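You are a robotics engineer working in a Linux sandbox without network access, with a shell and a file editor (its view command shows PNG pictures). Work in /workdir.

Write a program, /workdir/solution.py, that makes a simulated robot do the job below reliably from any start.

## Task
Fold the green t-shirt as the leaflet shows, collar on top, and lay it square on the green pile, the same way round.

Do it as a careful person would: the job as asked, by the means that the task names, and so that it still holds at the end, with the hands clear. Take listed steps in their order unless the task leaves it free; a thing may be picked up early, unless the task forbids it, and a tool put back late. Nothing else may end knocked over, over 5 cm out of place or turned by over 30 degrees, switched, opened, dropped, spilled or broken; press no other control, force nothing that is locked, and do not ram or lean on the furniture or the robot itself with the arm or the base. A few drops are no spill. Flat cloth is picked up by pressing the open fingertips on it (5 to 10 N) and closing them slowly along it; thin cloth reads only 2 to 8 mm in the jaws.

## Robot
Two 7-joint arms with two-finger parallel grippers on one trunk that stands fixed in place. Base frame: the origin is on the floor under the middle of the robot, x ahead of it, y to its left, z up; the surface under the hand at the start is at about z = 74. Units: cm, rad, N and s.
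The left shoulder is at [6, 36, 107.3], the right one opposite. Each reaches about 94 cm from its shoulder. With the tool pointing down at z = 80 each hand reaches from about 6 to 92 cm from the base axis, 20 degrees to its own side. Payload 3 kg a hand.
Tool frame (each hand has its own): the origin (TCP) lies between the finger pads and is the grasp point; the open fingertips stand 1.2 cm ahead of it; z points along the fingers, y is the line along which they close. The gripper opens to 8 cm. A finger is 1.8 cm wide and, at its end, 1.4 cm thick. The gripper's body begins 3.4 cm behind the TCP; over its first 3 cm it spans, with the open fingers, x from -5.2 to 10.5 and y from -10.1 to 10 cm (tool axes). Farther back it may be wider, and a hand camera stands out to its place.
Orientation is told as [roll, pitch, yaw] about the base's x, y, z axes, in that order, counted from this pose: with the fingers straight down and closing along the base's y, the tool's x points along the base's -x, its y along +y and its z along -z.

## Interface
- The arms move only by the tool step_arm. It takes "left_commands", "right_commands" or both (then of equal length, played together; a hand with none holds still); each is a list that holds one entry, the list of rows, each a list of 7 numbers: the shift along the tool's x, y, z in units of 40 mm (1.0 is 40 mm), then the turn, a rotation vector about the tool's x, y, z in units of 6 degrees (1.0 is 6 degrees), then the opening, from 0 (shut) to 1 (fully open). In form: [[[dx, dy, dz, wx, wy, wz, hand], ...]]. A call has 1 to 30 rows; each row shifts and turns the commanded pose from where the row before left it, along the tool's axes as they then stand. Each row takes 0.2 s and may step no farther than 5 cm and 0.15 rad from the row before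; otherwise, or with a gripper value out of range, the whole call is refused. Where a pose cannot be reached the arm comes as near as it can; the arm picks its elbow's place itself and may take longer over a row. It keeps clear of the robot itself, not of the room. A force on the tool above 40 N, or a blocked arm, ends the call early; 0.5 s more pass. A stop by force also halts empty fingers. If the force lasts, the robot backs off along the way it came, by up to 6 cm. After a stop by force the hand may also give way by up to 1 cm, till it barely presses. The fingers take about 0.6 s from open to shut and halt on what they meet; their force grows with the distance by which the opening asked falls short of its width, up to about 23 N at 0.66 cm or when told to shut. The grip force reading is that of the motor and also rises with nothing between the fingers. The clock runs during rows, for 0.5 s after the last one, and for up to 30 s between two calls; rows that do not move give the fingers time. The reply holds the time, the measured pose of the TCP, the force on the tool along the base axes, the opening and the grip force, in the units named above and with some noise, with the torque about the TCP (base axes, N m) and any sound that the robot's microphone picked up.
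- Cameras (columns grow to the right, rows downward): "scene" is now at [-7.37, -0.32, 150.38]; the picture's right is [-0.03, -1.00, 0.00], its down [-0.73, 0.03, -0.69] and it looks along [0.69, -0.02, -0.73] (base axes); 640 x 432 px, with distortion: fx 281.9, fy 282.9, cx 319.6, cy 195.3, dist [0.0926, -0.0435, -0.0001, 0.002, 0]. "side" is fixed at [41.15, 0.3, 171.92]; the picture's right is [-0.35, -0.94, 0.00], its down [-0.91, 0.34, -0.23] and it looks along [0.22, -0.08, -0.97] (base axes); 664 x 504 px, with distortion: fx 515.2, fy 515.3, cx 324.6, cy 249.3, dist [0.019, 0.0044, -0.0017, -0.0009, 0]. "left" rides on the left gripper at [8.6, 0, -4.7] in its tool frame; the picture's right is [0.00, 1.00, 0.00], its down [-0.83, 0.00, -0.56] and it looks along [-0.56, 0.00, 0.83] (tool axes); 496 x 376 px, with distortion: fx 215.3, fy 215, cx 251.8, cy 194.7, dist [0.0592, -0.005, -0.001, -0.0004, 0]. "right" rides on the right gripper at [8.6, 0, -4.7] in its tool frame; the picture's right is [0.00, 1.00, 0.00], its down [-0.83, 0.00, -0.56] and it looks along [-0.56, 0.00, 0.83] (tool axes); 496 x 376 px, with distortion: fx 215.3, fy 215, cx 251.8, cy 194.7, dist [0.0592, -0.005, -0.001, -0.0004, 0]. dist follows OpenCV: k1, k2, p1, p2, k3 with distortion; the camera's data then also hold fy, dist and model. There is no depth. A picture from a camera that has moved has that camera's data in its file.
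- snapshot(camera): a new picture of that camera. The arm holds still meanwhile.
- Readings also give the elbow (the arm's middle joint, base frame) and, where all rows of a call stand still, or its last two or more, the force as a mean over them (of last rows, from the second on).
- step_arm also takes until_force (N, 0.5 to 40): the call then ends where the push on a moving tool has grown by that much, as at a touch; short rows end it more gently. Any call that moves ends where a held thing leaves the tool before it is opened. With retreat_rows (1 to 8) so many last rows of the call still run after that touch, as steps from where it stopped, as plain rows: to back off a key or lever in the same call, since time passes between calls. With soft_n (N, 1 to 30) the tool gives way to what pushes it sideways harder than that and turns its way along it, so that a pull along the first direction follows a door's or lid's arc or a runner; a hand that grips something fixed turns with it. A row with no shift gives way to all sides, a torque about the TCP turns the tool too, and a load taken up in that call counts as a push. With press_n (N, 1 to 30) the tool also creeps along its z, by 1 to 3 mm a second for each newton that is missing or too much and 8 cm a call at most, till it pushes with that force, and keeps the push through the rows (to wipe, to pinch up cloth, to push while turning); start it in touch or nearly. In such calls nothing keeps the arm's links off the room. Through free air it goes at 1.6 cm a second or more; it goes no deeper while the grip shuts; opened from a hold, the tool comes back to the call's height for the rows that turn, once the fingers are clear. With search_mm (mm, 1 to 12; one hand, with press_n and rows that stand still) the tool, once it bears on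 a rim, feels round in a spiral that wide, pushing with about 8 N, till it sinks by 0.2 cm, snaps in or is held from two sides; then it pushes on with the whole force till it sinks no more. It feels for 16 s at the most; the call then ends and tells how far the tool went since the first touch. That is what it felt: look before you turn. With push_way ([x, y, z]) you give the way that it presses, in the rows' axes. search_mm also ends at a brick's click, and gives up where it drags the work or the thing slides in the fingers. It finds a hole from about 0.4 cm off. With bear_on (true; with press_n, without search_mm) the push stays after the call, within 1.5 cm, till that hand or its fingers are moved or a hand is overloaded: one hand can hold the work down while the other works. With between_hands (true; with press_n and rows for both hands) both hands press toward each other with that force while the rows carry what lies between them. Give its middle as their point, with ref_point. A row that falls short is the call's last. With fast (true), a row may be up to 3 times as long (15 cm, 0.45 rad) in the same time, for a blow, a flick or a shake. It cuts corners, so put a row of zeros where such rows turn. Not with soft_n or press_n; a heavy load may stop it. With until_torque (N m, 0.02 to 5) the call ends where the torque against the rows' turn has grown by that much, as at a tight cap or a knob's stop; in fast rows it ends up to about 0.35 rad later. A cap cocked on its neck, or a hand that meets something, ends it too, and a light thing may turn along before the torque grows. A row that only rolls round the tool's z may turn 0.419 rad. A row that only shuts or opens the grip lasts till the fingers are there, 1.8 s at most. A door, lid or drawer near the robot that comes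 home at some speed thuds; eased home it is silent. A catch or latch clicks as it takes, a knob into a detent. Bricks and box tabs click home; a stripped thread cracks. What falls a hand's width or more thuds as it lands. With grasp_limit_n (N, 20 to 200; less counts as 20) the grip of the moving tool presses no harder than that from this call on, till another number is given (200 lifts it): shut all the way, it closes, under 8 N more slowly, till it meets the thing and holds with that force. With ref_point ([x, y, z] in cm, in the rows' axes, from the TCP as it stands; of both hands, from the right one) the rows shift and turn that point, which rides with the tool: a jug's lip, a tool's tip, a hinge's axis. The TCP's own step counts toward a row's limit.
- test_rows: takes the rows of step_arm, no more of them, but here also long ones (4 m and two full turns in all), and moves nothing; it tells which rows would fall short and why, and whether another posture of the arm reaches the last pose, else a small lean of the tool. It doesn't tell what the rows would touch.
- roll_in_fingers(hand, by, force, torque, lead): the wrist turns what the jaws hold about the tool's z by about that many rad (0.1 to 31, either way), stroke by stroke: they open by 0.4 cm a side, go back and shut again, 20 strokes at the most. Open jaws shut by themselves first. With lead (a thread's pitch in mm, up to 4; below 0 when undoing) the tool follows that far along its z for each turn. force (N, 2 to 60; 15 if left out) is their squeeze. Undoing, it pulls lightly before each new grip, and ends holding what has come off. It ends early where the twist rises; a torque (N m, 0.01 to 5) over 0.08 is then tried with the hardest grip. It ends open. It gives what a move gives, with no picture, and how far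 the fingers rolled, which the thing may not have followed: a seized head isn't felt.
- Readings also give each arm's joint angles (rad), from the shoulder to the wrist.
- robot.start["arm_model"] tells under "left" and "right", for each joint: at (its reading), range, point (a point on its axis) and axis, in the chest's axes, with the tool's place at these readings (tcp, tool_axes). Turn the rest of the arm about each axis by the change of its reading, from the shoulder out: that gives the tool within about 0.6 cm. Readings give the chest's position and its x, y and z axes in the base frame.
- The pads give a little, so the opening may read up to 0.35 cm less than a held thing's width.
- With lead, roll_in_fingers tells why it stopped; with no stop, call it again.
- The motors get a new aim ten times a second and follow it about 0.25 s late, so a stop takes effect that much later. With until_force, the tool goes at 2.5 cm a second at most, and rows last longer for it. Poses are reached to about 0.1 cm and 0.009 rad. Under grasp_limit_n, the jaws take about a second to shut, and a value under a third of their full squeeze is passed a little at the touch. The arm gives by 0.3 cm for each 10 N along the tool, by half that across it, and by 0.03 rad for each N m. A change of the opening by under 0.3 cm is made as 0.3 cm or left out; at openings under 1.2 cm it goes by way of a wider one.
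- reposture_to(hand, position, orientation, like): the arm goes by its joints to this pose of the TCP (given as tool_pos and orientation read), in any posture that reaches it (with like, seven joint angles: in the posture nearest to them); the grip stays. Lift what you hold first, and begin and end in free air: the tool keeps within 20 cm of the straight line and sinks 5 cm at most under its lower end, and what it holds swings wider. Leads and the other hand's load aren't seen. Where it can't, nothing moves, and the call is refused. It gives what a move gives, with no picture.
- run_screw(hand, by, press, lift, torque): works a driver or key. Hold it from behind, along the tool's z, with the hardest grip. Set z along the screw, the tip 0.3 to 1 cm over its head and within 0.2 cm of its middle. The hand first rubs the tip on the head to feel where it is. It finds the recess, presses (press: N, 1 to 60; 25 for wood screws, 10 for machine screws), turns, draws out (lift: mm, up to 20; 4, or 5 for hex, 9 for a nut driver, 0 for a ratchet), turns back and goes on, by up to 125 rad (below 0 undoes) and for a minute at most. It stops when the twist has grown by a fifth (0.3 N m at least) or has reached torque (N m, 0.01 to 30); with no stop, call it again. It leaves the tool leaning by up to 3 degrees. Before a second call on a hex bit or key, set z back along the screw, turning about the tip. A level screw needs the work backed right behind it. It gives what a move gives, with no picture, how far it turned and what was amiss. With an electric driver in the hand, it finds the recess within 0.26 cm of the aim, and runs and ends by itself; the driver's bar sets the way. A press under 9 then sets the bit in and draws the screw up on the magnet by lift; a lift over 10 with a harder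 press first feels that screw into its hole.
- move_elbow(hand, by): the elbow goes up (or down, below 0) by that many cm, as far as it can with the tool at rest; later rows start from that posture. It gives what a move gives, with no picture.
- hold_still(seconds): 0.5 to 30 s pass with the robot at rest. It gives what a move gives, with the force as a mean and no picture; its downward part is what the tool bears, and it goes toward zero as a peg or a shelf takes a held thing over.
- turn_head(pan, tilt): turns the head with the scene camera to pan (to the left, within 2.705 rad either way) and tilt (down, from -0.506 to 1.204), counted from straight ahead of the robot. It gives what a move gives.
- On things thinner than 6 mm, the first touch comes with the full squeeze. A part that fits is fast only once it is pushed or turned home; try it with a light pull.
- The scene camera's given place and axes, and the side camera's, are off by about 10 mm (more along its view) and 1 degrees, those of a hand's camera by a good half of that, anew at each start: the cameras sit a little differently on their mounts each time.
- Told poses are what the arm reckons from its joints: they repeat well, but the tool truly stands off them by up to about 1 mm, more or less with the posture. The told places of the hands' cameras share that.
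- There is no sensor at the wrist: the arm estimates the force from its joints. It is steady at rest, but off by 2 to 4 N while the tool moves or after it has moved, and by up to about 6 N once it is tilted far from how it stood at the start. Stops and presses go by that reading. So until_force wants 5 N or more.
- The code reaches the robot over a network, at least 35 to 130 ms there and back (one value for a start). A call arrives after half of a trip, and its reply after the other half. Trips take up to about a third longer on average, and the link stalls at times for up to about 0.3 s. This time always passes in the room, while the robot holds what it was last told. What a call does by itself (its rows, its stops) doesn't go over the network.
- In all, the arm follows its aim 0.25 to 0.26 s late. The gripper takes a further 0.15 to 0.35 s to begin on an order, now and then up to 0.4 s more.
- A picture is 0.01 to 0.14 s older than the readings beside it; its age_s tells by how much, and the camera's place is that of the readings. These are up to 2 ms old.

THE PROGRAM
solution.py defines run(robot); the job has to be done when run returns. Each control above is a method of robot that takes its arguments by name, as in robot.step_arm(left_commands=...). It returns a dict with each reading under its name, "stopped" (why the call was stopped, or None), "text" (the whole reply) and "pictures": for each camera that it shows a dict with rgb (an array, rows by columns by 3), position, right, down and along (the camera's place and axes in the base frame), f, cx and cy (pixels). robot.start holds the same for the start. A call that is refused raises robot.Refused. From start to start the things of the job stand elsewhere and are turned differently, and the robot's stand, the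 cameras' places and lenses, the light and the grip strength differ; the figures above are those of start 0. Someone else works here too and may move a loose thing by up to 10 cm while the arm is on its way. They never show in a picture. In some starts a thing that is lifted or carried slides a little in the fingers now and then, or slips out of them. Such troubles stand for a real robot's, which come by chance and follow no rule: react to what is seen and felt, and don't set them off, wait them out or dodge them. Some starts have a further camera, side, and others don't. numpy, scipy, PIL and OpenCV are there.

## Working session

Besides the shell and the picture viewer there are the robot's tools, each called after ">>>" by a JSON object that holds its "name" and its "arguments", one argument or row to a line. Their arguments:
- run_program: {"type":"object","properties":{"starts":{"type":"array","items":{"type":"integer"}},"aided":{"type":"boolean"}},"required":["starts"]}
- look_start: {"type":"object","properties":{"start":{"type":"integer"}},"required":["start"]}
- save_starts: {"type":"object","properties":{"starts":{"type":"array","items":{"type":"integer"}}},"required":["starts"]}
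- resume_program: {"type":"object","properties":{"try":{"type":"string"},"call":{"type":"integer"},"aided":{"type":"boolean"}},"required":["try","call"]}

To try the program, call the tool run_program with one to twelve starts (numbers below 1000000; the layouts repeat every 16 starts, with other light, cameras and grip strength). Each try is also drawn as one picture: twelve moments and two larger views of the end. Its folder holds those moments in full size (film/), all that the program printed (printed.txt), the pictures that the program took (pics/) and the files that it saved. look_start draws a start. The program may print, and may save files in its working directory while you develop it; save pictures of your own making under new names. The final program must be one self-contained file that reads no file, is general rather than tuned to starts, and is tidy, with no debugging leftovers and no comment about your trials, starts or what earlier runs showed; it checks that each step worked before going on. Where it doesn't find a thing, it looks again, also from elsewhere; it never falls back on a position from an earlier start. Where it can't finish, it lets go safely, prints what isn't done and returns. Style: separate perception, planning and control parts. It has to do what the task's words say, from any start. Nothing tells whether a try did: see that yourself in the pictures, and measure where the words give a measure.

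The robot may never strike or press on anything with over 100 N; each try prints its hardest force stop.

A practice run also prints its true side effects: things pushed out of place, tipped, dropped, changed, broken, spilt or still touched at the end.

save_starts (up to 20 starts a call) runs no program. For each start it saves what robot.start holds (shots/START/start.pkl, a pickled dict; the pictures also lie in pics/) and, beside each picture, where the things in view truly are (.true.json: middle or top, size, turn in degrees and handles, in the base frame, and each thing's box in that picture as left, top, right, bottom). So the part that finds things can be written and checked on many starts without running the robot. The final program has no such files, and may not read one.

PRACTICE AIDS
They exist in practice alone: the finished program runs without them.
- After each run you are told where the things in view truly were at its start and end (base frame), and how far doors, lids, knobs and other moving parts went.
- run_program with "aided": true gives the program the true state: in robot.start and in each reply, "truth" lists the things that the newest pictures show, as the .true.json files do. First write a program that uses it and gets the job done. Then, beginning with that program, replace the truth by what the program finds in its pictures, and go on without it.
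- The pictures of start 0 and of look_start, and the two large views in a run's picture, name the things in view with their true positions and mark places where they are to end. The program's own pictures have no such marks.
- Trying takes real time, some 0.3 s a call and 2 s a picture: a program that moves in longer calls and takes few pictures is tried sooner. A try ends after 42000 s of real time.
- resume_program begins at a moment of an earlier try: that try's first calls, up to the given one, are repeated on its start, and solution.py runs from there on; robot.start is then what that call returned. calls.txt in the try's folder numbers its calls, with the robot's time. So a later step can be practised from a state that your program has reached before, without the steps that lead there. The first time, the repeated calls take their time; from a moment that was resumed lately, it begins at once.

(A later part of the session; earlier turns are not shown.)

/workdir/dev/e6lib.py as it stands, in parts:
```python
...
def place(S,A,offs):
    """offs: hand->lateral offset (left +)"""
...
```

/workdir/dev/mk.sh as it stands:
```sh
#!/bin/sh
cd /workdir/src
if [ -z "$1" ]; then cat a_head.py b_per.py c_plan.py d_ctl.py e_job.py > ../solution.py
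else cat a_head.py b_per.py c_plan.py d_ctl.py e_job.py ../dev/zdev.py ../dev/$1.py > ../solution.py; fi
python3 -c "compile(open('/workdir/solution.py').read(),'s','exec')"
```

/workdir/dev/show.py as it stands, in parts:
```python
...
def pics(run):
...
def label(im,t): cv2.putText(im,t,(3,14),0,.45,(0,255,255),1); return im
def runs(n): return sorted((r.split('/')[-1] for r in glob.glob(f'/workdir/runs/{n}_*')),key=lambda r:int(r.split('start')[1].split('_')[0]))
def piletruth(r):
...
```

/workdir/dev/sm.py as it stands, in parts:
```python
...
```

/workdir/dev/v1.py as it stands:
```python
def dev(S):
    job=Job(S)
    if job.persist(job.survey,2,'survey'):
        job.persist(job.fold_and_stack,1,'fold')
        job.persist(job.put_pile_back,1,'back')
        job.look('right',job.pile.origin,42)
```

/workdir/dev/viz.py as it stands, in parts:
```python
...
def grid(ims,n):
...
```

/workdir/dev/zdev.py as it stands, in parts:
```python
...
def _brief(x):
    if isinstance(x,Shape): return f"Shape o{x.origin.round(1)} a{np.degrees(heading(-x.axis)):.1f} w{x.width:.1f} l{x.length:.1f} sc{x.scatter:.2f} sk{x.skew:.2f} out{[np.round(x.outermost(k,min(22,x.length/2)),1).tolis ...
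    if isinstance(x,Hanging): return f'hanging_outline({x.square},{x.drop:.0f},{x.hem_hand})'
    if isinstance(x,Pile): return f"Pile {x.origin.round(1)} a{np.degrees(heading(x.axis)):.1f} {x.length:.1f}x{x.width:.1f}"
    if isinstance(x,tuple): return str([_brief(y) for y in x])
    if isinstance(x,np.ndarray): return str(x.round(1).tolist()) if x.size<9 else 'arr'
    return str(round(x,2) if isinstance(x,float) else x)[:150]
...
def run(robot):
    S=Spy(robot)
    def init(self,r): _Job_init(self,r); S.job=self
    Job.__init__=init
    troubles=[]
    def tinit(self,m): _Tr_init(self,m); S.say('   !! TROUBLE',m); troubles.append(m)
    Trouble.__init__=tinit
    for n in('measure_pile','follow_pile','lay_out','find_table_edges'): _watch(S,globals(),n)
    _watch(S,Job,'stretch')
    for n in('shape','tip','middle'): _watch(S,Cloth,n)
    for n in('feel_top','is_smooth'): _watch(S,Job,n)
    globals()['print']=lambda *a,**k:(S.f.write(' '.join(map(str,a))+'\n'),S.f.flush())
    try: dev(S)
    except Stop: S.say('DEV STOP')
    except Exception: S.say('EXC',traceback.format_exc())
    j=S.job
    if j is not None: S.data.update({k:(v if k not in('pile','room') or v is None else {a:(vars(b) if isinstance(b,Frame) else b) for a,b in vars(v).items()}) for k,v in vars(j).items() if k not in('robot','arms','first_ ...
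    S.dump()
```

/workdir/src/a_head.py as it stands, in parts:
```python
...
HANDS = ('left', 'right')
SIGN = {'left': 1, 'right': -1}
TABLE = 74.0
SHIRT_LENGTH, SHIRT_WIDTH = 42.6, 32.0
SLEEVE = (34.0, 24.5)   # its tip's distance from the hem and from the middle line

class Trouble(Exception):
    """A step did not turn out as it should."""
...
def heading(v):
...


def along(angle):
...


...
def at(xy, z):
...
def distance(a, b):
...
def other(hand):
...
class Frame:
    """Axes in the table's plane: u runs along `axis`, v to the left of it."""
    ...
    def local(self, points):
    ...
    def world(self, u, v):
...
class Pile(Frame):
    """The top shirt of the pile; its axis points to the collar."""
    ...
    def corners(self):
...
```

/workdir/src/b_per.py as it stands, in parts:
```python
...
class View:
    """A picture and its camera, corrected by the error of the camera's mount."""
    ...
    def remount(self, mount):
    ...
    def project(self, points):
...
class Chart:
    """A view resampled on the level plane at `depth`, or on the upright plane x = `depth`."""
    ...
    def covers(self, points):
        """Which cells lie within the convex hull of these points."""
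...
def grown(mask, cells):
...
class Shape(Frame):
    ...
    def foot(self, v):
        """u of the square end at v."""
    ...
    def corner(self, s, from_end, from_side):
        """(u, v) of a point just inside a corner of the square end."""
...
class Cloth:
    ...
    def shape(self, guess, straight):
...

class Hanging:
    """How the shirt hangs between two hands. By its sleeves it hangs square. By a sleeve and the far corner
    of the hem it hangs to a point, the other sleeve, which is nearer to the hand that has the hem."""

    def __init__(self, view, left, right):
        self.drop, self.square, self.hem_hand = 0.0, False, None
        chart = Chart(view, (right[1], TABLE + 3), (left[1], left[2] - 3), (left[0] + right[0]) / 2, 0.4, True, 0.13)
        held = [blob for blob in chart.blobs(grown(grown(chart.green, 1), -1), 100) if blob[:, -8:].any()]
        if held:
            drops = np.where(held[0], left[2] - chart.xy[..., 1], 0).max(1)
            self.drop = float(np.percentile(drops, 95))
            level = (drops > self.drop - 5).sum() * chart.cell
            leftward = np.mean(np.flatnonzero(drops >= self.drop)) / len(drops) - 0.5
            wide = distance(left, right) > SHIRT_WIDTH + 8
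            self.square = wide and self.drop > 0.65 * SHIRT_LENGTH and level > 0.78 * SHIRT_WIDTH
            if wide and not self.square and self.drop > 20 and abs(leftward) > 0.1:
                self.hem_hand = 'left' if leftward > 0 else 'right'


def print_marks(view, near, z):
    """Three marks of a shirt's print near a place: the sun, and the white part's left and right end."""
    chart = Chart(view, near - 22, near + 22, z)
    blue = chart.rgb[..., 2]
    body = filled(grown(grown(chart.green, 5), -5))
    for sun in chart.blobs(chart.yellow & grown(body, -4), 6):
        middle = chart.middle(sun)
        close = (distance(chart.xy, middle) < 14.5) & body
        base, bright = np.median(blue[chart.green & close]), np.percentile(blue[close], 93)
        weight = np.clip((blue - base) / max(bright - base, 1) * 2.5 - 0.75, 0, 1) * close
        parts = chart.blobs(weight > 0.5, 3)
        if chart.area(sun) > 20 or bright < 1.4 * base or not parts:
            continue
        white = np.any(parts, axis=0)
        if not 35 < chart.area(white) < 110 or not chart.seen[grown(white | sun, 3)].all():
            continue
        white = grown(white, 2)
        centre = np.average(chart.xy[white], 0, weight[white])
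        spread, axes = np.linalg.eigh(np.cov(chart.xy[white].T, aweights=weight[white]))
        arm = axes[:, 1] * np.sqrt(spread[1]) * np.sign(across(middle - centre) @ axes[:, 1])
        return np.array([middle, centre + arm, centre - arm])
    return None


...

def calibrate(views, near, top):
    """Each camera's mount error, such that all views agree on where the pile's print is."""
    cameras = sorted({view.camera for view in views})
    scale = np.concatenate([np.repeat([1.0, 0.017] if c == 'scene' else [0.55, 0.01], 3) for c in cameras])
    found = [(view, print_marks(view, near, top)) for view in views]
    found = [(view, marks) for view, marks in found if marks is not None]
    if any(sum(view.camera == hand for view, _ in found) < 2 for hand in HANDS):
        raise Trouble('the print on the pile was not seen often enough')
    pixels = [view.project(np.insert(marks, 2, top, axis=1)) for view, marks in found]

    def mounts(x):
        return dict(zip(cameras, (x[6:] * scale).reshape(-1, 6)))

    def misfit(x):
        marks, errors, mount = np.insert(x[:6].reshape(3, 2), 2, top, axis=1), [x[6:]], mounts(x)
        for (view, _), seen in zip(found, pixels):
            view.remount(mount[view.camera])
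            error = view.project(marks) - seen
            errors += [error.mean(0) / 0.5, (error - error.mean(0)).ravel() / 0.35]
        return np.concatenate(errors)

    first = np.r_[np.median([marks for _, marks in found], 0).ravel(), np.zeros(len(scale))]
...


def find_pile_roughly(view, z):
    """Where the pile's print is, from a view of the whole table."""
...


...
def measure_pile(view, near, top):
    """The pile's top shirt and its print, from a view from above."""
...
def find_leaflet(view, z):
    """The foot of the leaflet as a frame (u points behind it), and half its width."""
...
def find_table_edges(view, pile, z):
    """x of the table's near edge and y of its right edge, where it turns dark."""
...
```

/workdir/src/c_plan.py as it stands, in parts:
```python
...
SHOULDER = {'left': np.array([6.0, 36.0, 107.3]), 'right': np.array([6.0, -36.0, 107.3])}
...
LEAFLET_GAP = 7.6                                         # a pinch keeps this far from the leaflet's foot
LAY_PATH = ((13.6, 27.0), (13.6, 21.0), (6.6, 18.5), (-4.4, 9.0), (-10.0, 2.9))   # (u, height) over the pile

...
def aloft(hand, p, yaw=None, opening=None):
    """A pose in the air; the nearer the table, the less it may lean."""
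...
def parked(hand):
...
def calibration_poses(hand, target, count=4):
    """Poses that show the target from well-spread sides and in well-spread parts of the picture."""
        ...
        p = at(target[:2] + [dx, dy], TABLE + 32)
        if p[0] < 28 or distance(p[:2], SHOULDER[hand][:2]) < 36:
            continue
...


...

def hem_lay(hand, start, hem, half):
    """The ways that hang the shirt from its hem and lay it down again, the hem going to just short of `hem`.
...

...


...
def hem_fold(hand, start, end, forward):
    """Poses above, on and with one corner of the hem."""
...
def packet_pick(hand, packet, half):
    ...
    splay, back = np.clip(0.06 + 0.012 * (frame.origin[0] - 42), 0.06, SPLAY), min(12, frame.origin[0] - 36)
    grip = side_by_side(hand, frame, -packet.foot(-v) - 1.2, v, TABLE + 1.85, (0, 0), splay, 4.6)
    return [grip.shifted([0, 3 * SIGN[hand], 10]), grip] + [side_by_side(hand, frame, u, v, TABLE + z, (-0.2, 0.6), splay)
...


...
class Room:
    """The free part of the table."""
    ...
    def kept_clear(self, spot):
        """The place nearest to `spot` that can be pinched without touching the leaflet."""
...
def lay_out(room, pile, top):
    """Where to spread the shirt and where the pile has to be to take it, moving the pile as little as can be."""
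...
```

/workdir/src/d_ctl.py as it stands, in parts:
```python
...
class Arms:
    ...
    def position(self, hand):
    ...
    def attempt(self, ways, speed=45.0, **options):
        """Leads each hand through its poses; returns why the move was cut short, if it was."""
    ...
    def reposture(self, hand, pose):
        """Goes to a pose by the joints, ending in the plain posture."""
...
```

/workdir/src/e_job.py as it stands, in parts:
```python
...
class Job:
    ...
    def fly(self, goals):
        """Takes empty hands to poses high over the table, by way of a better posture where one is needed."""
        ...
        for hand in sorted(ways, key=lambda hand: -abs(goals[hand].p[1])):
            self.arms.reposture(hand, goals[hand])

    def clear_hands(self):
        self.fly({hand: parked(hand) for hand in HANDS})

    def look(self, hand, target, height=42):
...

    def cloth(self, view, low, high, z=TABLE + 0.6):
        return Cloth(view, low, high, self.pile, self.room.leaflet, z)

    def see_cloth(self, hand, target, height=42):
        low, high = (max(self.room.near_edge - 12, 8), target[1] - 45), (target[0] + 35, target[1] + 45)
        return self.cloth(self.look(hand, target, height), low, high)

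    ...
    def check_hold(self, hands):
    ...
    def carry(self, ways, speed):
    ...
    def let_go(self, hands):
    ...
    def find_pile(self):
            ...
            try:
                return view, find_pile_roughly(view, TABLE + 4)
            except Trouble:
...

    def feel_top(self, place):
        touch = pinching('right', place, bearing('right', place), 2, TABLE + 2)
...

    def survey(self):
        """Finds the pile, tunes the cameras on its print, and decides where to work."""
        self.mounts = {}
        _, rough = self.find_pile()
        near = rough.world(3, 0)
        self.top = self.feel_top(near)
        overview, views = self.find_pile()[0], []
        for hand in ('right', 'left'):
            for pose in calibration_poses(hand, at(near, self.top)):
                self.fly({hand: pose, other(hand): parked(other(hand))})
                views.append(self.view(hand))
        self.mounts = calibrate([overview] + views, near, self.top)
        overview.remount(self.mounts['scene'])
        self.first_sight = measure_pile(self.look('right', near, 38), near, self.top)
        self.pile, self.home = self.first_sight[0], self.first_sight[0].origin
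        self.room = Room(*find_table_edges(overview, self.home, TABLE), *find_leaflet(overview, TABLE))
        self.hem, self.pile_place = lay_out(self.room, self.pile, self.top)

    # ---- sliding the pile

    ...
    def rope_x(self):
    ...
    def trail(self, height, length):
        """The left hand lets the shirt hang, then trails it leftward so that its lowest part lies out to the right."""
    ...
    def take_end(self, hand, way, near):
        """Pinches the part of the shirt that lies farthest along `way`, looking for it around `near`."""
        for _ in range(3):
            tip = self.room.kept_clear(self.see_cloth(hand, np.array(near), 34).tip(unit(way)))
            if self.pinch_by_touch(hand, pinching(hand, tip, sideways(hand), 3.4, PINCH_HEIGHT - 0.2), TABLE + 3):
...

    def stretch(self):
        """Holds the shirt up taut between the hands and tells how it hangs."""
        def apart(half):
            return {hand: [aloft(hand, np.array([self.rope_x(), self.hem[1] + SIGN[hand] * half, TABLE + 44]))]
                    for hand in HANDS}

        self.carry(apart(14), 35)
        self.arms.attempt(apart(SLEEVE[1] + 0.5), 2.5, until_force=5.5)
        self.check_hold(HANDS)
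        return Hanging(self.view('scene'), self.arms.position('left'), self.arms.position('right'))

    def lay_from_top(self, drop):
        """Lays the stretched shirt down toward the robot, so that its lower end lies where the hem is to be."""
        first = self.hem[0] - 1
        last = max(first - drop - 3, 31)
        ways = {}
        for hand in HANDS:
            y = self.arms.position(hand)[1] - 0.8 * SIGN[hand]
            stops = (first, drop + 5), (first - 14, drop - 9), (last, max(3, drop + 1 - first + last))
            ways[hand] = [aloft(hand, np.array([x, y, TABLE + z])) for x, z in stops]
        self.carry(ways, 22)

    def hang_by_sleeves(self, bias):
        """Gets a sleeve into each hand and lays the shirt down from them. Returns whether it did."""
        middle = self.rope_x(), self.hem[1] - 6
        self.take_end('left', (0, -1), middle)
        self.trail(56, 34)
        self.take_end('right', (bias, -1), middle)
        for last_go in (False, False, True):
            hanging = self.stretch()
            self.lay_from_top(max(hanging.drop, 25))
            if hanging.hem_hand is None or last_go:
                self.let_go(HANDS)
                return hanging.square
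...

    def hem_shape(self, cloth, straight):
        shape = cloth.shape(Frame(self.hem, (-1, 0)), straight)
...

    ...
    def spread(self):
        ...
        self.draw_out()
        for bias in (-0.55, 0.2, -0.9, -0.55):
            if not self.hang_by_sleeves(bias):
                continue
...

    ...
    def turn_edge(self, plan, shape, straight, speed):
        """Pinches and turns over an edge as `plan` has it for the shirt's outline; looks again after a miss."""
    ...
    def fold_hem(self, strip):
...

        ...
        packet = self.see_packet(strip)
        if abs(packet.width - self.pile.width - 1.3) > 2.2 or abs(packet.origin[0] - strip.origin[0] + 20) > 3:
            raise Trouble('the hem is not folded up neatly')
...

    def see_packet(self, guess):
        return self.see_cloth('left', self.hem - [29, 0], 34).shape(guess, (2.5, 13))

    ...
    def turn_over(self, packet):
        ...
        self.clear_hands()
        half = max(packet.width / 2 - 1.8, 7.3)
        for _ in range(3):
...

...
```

```bash
cd /workdir/dev; python3 sm.py 020 a | grep -v "^start1[235]" | sed 's/#4 STOP.feel_top. 40N | //' | cut -c1-150 | head -70; grep -h "lay_from_top" ../runs/020_start[2356]/log.txt | sed 's/ q\[[^]]*\]//g; s/F\[[^]]*\]//g' | cut -c1-150
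```

```text
start1 [[74, 10], [66.6, -20.4]] | hang(F,35,right) | !! TROUBLE the shirt is not to be seen
start2 [[67, 2], [43.5, -34]] | hang(T,33,None) | 
   o[60.1 4.6] a6.4 w32.1 l34.2 sc0.16 sk0.02 out[[32.0, 24.5], [29.9, -23.2]] | 
   o[66.  1.4] a-0.4 w31.9 l40.8 sc0.17 sk-0.00 out[[33.5, 23.9], [31.7, -19.9]] | smT | 
   o[66.5 3.7] a-1.9 w25.4 l41.1 sc0.12 sk-0.01 out[[30.8, 12.6], [31.9, -16.5]] | 
   o[66.6 1.7] a0.2 w18.5 l41.6 sc0.14 sk0.01 out[[30.9, 8.8], [31.3, -8.9]] | 
   o[46.3 1.1] a-1.2 w19.0 l21.7 sc0.14 sk-0.05 out[[16.2, 9.5], [16.0, -8.9]]
start3 [[73, 8], [56.4, -27]] | hang(F,26,None) | hang(F,30,right) | hang(T,33,None) | 
   o[62.7 9.2] a-0.2 w31.2 l24.6 sc0.14 sk-0.03 out[[20.1, 15.6], [18.9, -15.6]] | hang(T,35,None) | !! TROUBLE the shirt is not to be seen
start5 [[61, 0], [41.3, -41]] | hang(F,29,right) | hang(T,33,None) | 
   o[56.  0.2] a-10.3 w31.1 l29.8 sc0.12 sk-0.03 out[[23.1, 23.3], [29.5, -23.9]] | 
   o[60.7 -0.3] a-1.1 w31.5 l43.8 sc0.13 sk-0.05 out[[29.3, 19.8], [33.4, -19.0]] | smT | 
   o[61.4 1.8] a-2.5 w25.0 l44.1 sc0.13 sk-0.04 out[[32.0, 12.5], [33.6, -16.0]] | 
   o[61.6 -0.1] a0.4 w18.5 l44.3 sc0.18 sk0.00 out[[32.1, 8.9], [32.3, -9.3]] | 
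   o[39.3 -0.5] a-1.9 w18.9 l23.5 sc0.15 sk-0.06 out[[21.1, 10.0], [17.3, -8.7]]
start6 [[64, 0], [51, -32]] | hang(T,35,None) | 
   o[59.  0.1] a-8.1 w31.6 l31.9 sc0.31 sk-0.03 out[[27.0, 23.7], [30.7, -22.4]] | 
   o[63.3 -0.2] a-0.9 w31.5 l43.5 sc0.13 sk-0.04 out[[32.9, 24.5], [32.8, -19.8]] | smT | 
   o[63.6 2.1] a-1.5 w25.2 l43.1 sc0.19 sk-0.06 out[[31.9, 12.2], [32.5, -16.8]] | 
   o[64.  0.4] a2.0 w19.2 l43.9 sc0.24 sk-0.00 out[[30.7, 8.5], [32.2, -9.5]] | 
   o[64.9 0.5] a2.7 w19.3 l43.9 sc0.23 sk-0.02 out[[31.9, 8.6], [32.0, -9.4]] | 
   o[44.7 -0.6] a0.5 w19.6 l23.0 sc0.30 sk-0.04 out[[17.7, 10.4], [16.1, -9.4]]
start7 [[67, 0], [56.5, -32.7]] | hang(F,25,right) | hang(T,31,None) | 
   o[60.3 -0. ] a-1.3 w30.9 l33.1 sc0.20 sk-0.06 out[[28.3, 25.2], [30.6, -23.4]] | 
   o[66.3 -0.4] a-0.4 w31.2 l41.9 sc0.20 sk-0.03 out[[29.2, 20.2], [34.2, -19.1]] | smT | 
   o[66.6 1.8] a-2.2 w25.2 l42.5 sc0.49 sk-0.04 out[[30.7, 12.7], [34.5, -15.7]] | 
   o[67. -0.3] a-0.7 w18.5 l42.2 sc0.26 sk-0.03 out[[30.8, 9.1], [30.7, -8.9]] | 
   o[46.8 -0.3] a0.7 w19.2 l21.6 sc0.21 sk0.00 out[[15.8, 9.1], [15.9, -9.5]]
start8 [[56, 0], [46.7, -36.1]] | hang(F,26,right) | hang(T,33,None) | 
   o[52.3 0.8] a7.0 w31.6 l25.3 sc0.29 sk-0.00 out[[25.0, 24.8], [19.8, -23.1]] | 
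   o[55.5 -0.3] a-1.6 w31.9 l39.6 sc0.12 sk-0.03 out[[29.9, 20.3], [32.5, -18.0]] | smF | 
   o[55.5 -0.4] a-2.0 w31.9 l39.6 sc0.13 sk-0.04 out[[29.7, 20.4], [32.6, -17.8]] | 
   o[55.5 -0.5] a-2.1 w31.5 l40.6 sc0.15 sk-0.05 out[[30.3, 20.1], [31.1, -17.4]] | smF | 
   o[55.5 -0.4] a-1.6 w31.6 l40.6 sc0.31 sk-0.04 out[[30.4, 19.9], [30.9, -17.6]] | 
   o[55.5 -0.3] a-2.1 w31.8 l39.0 sc0.18 sk-0.03 out[[30.5, 22.0], [28.7, -20.1]] | smT | 
   o[56. 2.] a-3.1 w25.5 l39.6 sc0.18 sk-0.03 out[[35.1, 12.9], [29.1, -17.0]] | 
   o[56.1 -0.2] a-0.9 w18.7 l39.6 sc0.25 sk-0.04 out[[30.1, 9.4], [36.8, -10.1]] | 
   o[34.8 -0.4] a-0.1 w19.3 l21.8 sc0.22 sk0.01 out[[14.6, 9.8], [15.7, -10.0]]
start9 [[65, 4], [50.8, -31.4]] | hang(T,33,None) | 
   o[59.3 6.9] a-6.1 w31.7 l32.1 sc0.20 sk0.00 out[[29.7, 20.8], [29.4, -22.2]] | 
   o[64.3 3.9] a-1.2 w31.7 l38.7 sc0.10 sk-0.01 out[[35.6, 20.8], [34.2, -22.5]] | smT | 
   o[64.4 5.9] a-1.6 w25.3 l38.5 sc0.15 sk-0.03 out[[28.3, 12.3], [34.2, -19.6]] | 
   o[64.6 3.9] a0.2 w18.8 l39.4 sc0.14 sk-0.02 out[[28.6, 8.9], [29.5, -9.1]] | 
   o[43.9 3.2] a-0.0 w18.8 l20.9 sc0.13 sk-0.04 out[[14.4, 9.2], [15.7, -9.2]]
start11 [[59, 2], [46.1, -31.3]] | hang(F,22,None) | hang(F,33,left) | hang(T,34,None) | 
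   o[53.8 1.2] a-3.6 w31.7 l29.9 sc0.18 sk-0.01 out[[20.8, 23.3], [26.4, -24.1]] | hang(F,37,None) | hang(F,32,left) | hang(T,33,None) | 
   o[53.7 2.3] a-3.2 w30.3 l29.5 sc0.21 sk0.03 out[[24.0, 26.5], [25.7, -22.0]] | !! TROUBLE the shirt does not come to lie smooth and face do
#64 2255s clk115.0 [spread/hang_by_sleeves/lay_from_top]  L[30.9,25.5,77.0]  w0.35 R[30.8,-21.5,77.1]  w0.38
#63 2113s clk109.5 [spread/hang_by_sleeves/lay_from_top]  L[43.2,29.8,77.0]  w0.43 R[43.3,-13.9,77.0]  w0.35
#92 3139s clk161.6 [spread/hang_by_sleeves/lay_from_top]  L[39.0,32.0,77.0]  w0.31 R[39.2,-16.2,76.9]  w0.31
#105 3708s clk186.9 [spread/hang_by_sleeves/lay_from_top]  L[35.6,31.8,77.0]  w0.31 R[35.8,-15.8,76.9]  w0.27
#137 4665s clk249.5 [spread/hang_by_sleeves/lay_from_top]  L[34.3,30.6,77.1]  w0.35 R[34.2,-14.8,77.0]  w0.35
#63 2003s clk107.7 [spread/hang_by_sleeves/lay_from_top]  L[30.9,24.3,76.9]  w0.33 R[30.9,-23.9,77.0]  w0.26
#75 2583s clk131.2 [spread/hang_by_sleeves/lay_from_top]  L[31.0,23.9,79.0]  w0.33 R[31.1,-23.6,78.9]  w0.26
#57 2198s clk101.9 [spread/hang_by_sleeves/lay_from_top]  L[30.8,24.2,77.6]  w0.38 R[31.0,-24.2,77.6]  w0.35
```

```bash
cd /workdir/dev; cat > sl.py <<'EOF'
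"""sleeve region after the last spread and after the side folds"""
import sys
from show import *
exec(''.join(open(f'../src/{f}.py').read() for f in('a_head','b_per','c_plan')))
ims=[]
for r in runs(sys.argv[1]):
    A=pics(r); sp=[p for p in A if p['tag'].endswith('spread/see_spread')][-1:]; fs=[p for p in A if p['tag'].endswith('fold_side/see_spread')][-1:]
    if not fs: continue
    row=[]
    for p,H in((sp[0],27),(fs[0],13)):
        t=p['tee']; C=np.array(t['own_corners']); c=C[:2,:2].mean(0)-[32,0]; cell=.11
        ch=Chart(View(p,p['cam'],p['mount']),c-(13,H),c+(13,H),74.8,cell); im=ch.rgb[::-1,::-1,::-1]; im=np.ascontiguousarray(np.clip(im*150/np.median(ch.rgb[ch.green][:,1]),0,255).astype(np.uint8))
        for j,q in enumerate(t['own_corners']+[t['neck']]): cv2.circle(im,(int((c[1]+H-q[1])/cell),int((c[0]+13-q[0])/cell)),3,(255,0,255),-1)
        row.append(label(im[:236],f"s{r.split('start')[1]} open {t['lies_open']} top {t['top_z']-74:.1f}"))
    ims.append(np.hstack([x[:,:490 if i==0 else 236] for i,x in enumerate(row)]))
cv2.imwrite('/tmp/a.png',grid(ims,2))
EOF
python3 sl.py 020
```

```text
(no output)
```

View /tmp/a.png

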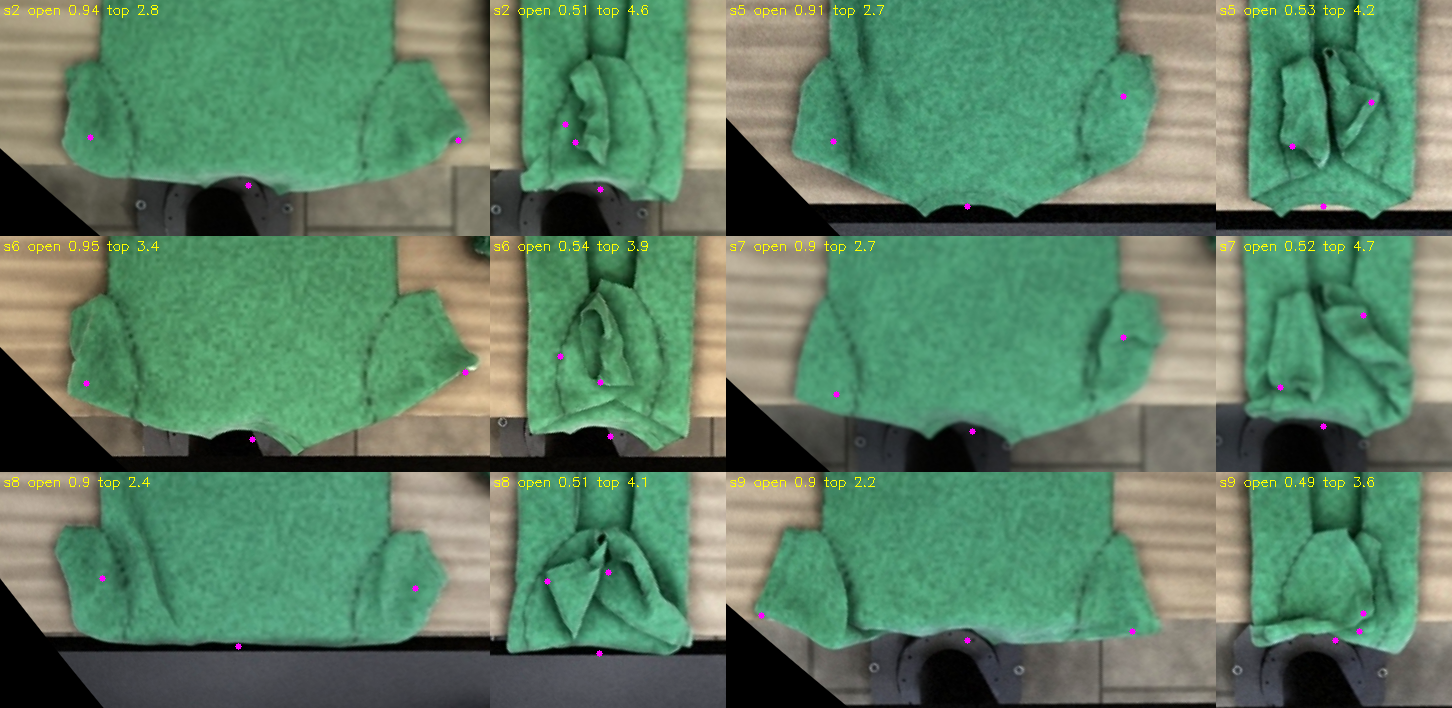

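```bash
cd /workdir; cp -r src src_020; cat > dev/ed.py <<'EOF'
A,B,C,D,E=[f'/workdir/src/{n}.py' for n in('a_head','b_per','c_plan','d_ctl','e_job')]
def sub(path, old, new):
    s=open(path).read()
    assert s.count(old)==1, (path, old, s.count(old))
    open(path,'w').write(s.replace(old,new))
def between(path,a,b,new):
    s=open(path).read(); i=s.index(a); j=s.index(b,i) if b else len(s)
    open(path,'w').write(s[:i]+new+s[j:])
EOF
cd dev; python3 - <<'EOF'
from ed import *
between(B,'class Hanging:','def print_marks','''class Hanging:
    """How the shirt hangs between two hands. Only by its sleeves does it hang square; otherwise
    a free sleeve hangs low on the side of the hand that has the wrong part."""

    def __init__(self, view, left, right, pile, top):
        x = (left[0] + right[0]) / 2
        chart = Chart(view, (right[1], TABLE + 3), (left[1], left[2] - 3), x, 0.4, True, 0.13)
        rays = np.array([at(corner, z) for corner in pile.corners() for z in (TABLE, top)]) - view.place
        before_pile = chart.covers((view.place + rays * (x - view.place[0]) / rays[:, :1])[:, 1:])
        blobs = chart.blobs(grown(grown(chart.green, 1), -1) & ~grown(before_pile, 3), 100)
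        held = [blob for blob in blobs if blob[:, -8:].any()]
        if not held:
            raise Trouble('the shirt is not to be seen between the hands')
        drops = np.where(held[0], left[2] - chart.xy[..., 1], 0).max(1)
        self.drop = float(np.percentile(drops, 95))
        level = (drops > self.drop - 5).sum() * chart.cell
        self.square = left[1] - right[1] > SHIRT_WIDTH + 8 and self.drop > 0.66 * SHIRT_LENGTH and level > 0.8 * SHIRT_WIDTH
        places = np.linspace(-1, 1, len(drops))
        leftward = places[drops >= self.drop].mean() + 1.5 * np.average(places, weights=drops ** 3)
        self.wrong_hand = 'left' if leftward > 0 else 'right'


''')
between(B,'def calibrate(','def find_pile_roughly','''def calibrate(views, near):
    """Each camera's mount error and the height of the pile, such that all views agree on where its print is."""
    cameras = sorted({view.camera for view in views})
    scale = np.concatenate([np.repeat([1.0, 0.017] if c == 'scene' else [0.55, 0.01], 3) for c in cameras])
    found = [(view, print_marks(view, near[:2], near[2])) for view in views]
    found = [(view, marks) for view, marks in found if marks is not None]
    if any(sum(view.camera == hand for view, _ in found) < 2 for hand in HANDS):
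        raise Trouble('the print on the pile was not seen often enough')
    pixels = [view.project(np.insert(marks, 2, near[2], axis=1)) for view, marks in found]

    def mounts(x):
        return dict(zip(cameras, (x[7:] * scale).reshape(-1, 6)))

    def misfit(x):
        marks, errors, mount = np.insert(x[:6].reshape(3, 2), 2, x[6], axis=1), [x[7:], [x[6] - near[2]]], mounts(x)
        for (view, _), seen in zip(found, pixels):
            view.remount(mount[view.camera])
            error = view.project(marks) - seen
            errors += [error.mean(0) / 0.5, (error - error.mean(0)).ravel() / 0.35]
        return np.concatenate(errors)

    first = np.r_[np.median([marks for _, marks in found], 0).ravel(), near[2], np.zeros(len(scale))]
    best = least_squares(misfit, first, loss='soft_l1', f_scale=2.0, max_nfev=15).x
    return mounts(best), float(best[6])


''')
between(E,'    def feel_top','    # ---- sliding','''    def survey(self):
        """Finds the pile, tunes the cameras on its print, and decides where to work."""
        self.mounts = {}
        overview, rough = self.find_pile()
        near, views = at(rough.world(3, 0), PILE_TOP), []
        for hand in ('right', 'left'):
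            for pose in calibration_poses(hand, near):
                self.fly({hand: pose, other(hand): parked(other(hand))})
                views.append(self.view(hand))
        self.mounts, self.top = calibrate([overview] + views, near)
        overview.remount(self.mounts['scene'])
        self.first_sight = measure_pile(self.look('right', near[:2], 38), near[:2], self.top)
        self.pile, self.home = self.first_sight[0], self.first_sight[0].origin
        self.room = Room(*find_table_edges(overview, self.home, TABLE), *find_leaflet(overview, TABLE))
        self.hem, self.pile_place = lay_out(self.room, self.pile, self.top)

''')
sub(E,"find_pile_roughly(view, TABLE + 4)","find_pile_roughly(view, PILE_TOP)")
sub(A,"TABLE = 74.0\n","TABLE = 74.0\nPILE_TOP = TABLE + 4    # a first guess\n")
sub(C,"if p[0] < 28 or distance(p[:2], SHOULDER[hand][:2]) < 36:","if p[0] < 28 or distance(p[:2], SHOULDER[hand][:2]) < 36 or distance(p, parked(other(hand)).p) < 30:")
sub(C,"LAY_PATH = ((13.6, 27.0), (13.6, 21.0), (6.6, 18.5), (-4.4, 9.0), (-10.0, 2.9)) ","LAY_PATH = ((14.0, 27.0), (14.0, 21.0), (7.2, 18.5), (-3.4, 9.0), (-8.9, 3.0)) ")
sub(C,"-packet.foot(-v) - 1.2, v","-packet.foot(-v) - 0.7, v")
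between(E,'    def stretch(self):','    def hem_shape','''    def stretch(self):
        """Holds the shirt up nearly taut between the hands and tells how it hangs."""
        def apart(half):
            return {hand: [aloft(hand, np.array([self.rope_x(), self.hem[1] + SIGN[hand] * half, TABLE + 45]))]
                    for hand in HANDS}

        self.carry(apart(14), 35)
        self.arms.attempt(apart(SLEEVE[1] - 1.7), 2.5, until_force=5)
        self.check_hold(HANDS)
        return Hanging(self.view('scene'), *map(self.arms.position, HANDS), self.pile, self.top)

    def lay_from_top(self, drop):
        halves = {hand: self.arms.position(hand)[1] - 0.4 * SIGN[hand] for hand in HANDS}
        self.carry({hand: top_lay(hand, self.room, self.hem, y, drop) for hand, y in halves.items()}, 22)

    def hang_by_sleeves(self):
        """Takes two ends of the shirt, then trades them for others till each hand has a sleeve,
        and lays the shirt down. Returns whether it got the sleeves."""
        middle = self.rope_x(), self.hem[1] - 6
        self.take_end('left', (0, -1), middle)
        self.trail(56, 34)
        self.take_end('right', (-0.25, -1), middle)
        for trades_left in (3, 2, 1, 0):
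            hanging = self.stretch()
            self.lay_from_top(max(hanging.drop, 25))
            if hanging.square or not trades_left:
                self.let_go(HANDS)
                return hanging.square
            hand = hanging.wrong_hand
            self.let_go([hand])
            self.take_end(hand, (1, 0.6 * SIGN[hand]), self.hem + [-12, 8 * SIGN[hand]])

''')
sub(E,"halves = {hand","sides = {hand"); sub(E,"in halves.items()","in sides.items()")
sub(C,"def hem_lay(",'''def top_lay(hand, room, hem, y, drop):
    """The way that lays the hanging shirt down toward the robot, its lower end near `hem` and all of it on the table."""
    first = hem[0] + 2
    last = max(first - drop - 6, room.near_edge + 5, 31)
    stops = (first, drop + 4), (first - 14, drop - 10), (last, max(3, drop + 1 - first + last))
    return [aloft(hand, np.array([x, y, TABLE + z])) for x, z in stops]


def hem_lay(''')
sub(E,'''        for bias in (-0.55, 0.2, -0.9, -0.55):
            if not self.hang_by_sleeves(bias):''','''        for _ in range(3):
            if not self.hang_by_sleeves():''')
sub(E,'''    def see_cloth(self, hand, target, height=42):''','''    def see_cloth(self, hand, target, height=42, thickness=0.6):''')
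sub(E,"return self.cloth(self.look(hand, target, height), low, high)","return self.cloth(self.look(hand, target, height), low, high, TABLE + thickness)")
sub(E,"def cloth(self, view, low, high, z=TABLE + 0.6):","def cloth(self, view, low, high, z):")
sub(E,"self.hem - [29, 0], 34).shape","self.hem - [29, 0], 34, 2.0).shape")
sub(E,"abs(packet.width - self.pile.width - 1.3) > 2.2 or abs(packet.origin[0] - strip.origin[0] + 20) > 3","abs(packet.width - self.pile.width - 0.5) > 2 or abs(packet.origin[0] - strip.origin[0] + 21) > 3")
sub(E,"max(packet.width / 2 - 1.8, 7.3)","max(packet.width / 2 - 1.4, 7.3)")
sub(E,'''            self.arms.reposture(hand, goals[hand])
''','''            try:
                self.arms.reposture(hand, goals[hand])
            except self.robot.Refused:
                self.arms.attempt({hand: ways[hand]}, 40)
''')
s=open('zdev.py').read()
s=s.replace("{x.hem_hand}","{x.wrong_hand[0]}").replace("for n in('feel_top','is_smooth')","for n in('is_smooth',)")
open('zdev.py','w').write(s)
EOF
sed -n '/def fold_hem/,/def see_packet/p' ../src/e_job.py
```

```text
    def fold_hem(self, strip):
        def plan(shape):
            overhangs = shape.world(SHIRT_LENGTH, 0)[0] < self.room.near_edge + 1
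            line = (SHIRT_LENGTH if overhangs else shape.length) - self.pile.length - 1.0
            spots = {hand: shape.local(self.room.kept_clear(shape.world(*shape.corner(-SIGN[hand], 0.8, 1.9))))
                     for hand in HANDS}
            return {hand: hem_fold(hand, shape.world(u, np.sign(v) * max(abs(v), 7)),
                                   shape.world(2 * line - u, np.sign(v) * max(abs(v), 7)), heading(-shape.axis))
                    for hand, (u, v) in spots.items()}

        self.turn_edge(plan, strip, (3, 20), 23)
        packet = self.see_packet(strip)
        if abs(packet.width - self.pile.width - 0.5) > 2 or abs(packet.origin[0] - strip.origin[0] + 21) > 3:
            raise Trouble('the hem is not folded up neatly')
        return packet

    def see_packet(self, guess):
```

```bash
cd /workdir/dev; python3 - <<'EOF'
from ed import *
between(E,'    def fold_hem(self, strip):','    def see_packet','''    def fold_hem(self, strip):
        line = SHIRT_LENGTH - self.pile.length - 1.0

        def plan(shape):
            ways = {}
            for hand in HANDS:
                u, v = shape.local(self.room.kept_clear(shape.world(*shape.corner(-SIGN[hand], 0.8, 1.9))))
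                v = np.sign(v) * max(abs(v), 7)
                ways[hand] = hem_fold(hand, shape.world(u, v), shape.world(2 * line - u, v), heading(-shape.axis))
            return ways

        self.turn_edge(plan, strip, (3, 20), 23)
        packet = self.see_packet(strip)
        if abs(packet.width - self.pile.width - 0.5) > 2 or abs(strip.local(packet.origin)[0] - line - 1) > 2.2:
            raise Trouble('the hem is not folded up neatly')
        return packet

''')
EOF
sed -i "s/job.fold_and_stack,1,/job.fold_and_stack,2,/" v1.py; ./mk.sh v1; cat > t13.py <<'EOF'
"""offline run of the new perception on an old batch"""
import sys
from show import *
exec(''.join(open(f'../src/{f}.py').read() for f in('a_head','b_per','c_plan')))
for r in runs('020'):
    A=pics(r); P=[p for p in A if p['tag'].startswith('survey')]
    pl=piletruth(r); F=Frame(pl['centre'][:2],along(np.radians(pl['yaw']+90))); near=at(F.world(-2,0),78); o=r
    o+=str([len(calibration_poses(h,near)) for h in HANDS])
    if len(P)==11:
        m,top=calibrate([View(p,p['cam']) for p in P[1:10]],near); o+=f' top {top:.2f}'
    for p in A:
        pl=max([x for x in p['truth'] if x['name'].startswith('folded') and x['centre'][2]>76] or [pl],key=lambda x:0)
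        if p['tag'].endswith('stretch'):
            rd=p['reading']; h=Hanging(View(p,'scene',p['mount']),np.array(rd['left_tool_pos']),np.array(rd['right_tool_pos']),Pile(pl['centre'][:2],along(np.radians(pl['yaw']+90)),21.8,17.9),78); o+=f' ({h.square},{h.drop:.0f},{h.wrong_hand})'
    print(o)
EOF
python3 t13.py
```

```text
020_start1[4, 4] top 77.72 (False,23,right)
020_start2[4, 4] top 77.70 (True,33,left)
020_start3[4, 4] top 78.17 (False,25,right) (False,30,right) (True,33,left) (True,34,left)
020_start5[4, 4] top 78.02 (False,29,right) (True,33,left)
020_start6[4, 4] top 78.20 (True,35,left)
020_start7[4, 4] top 78.03 (False,24,right) (True,31,right)
020_start8[4, 4] top 77.92 (False,26,right) (True,33,left)
020_start9[4, 4] top 77.46 (True,33,right)
020_start11[4, 4] top 77.34 (False,22,right) (False,33,left) (True,34,right) (False,37,left) (False,32,left) (True,33,left)
020_start12[4, 4]
020_start13[4, 4] top 78.12
020_start15[4, 4] top 78.36
```

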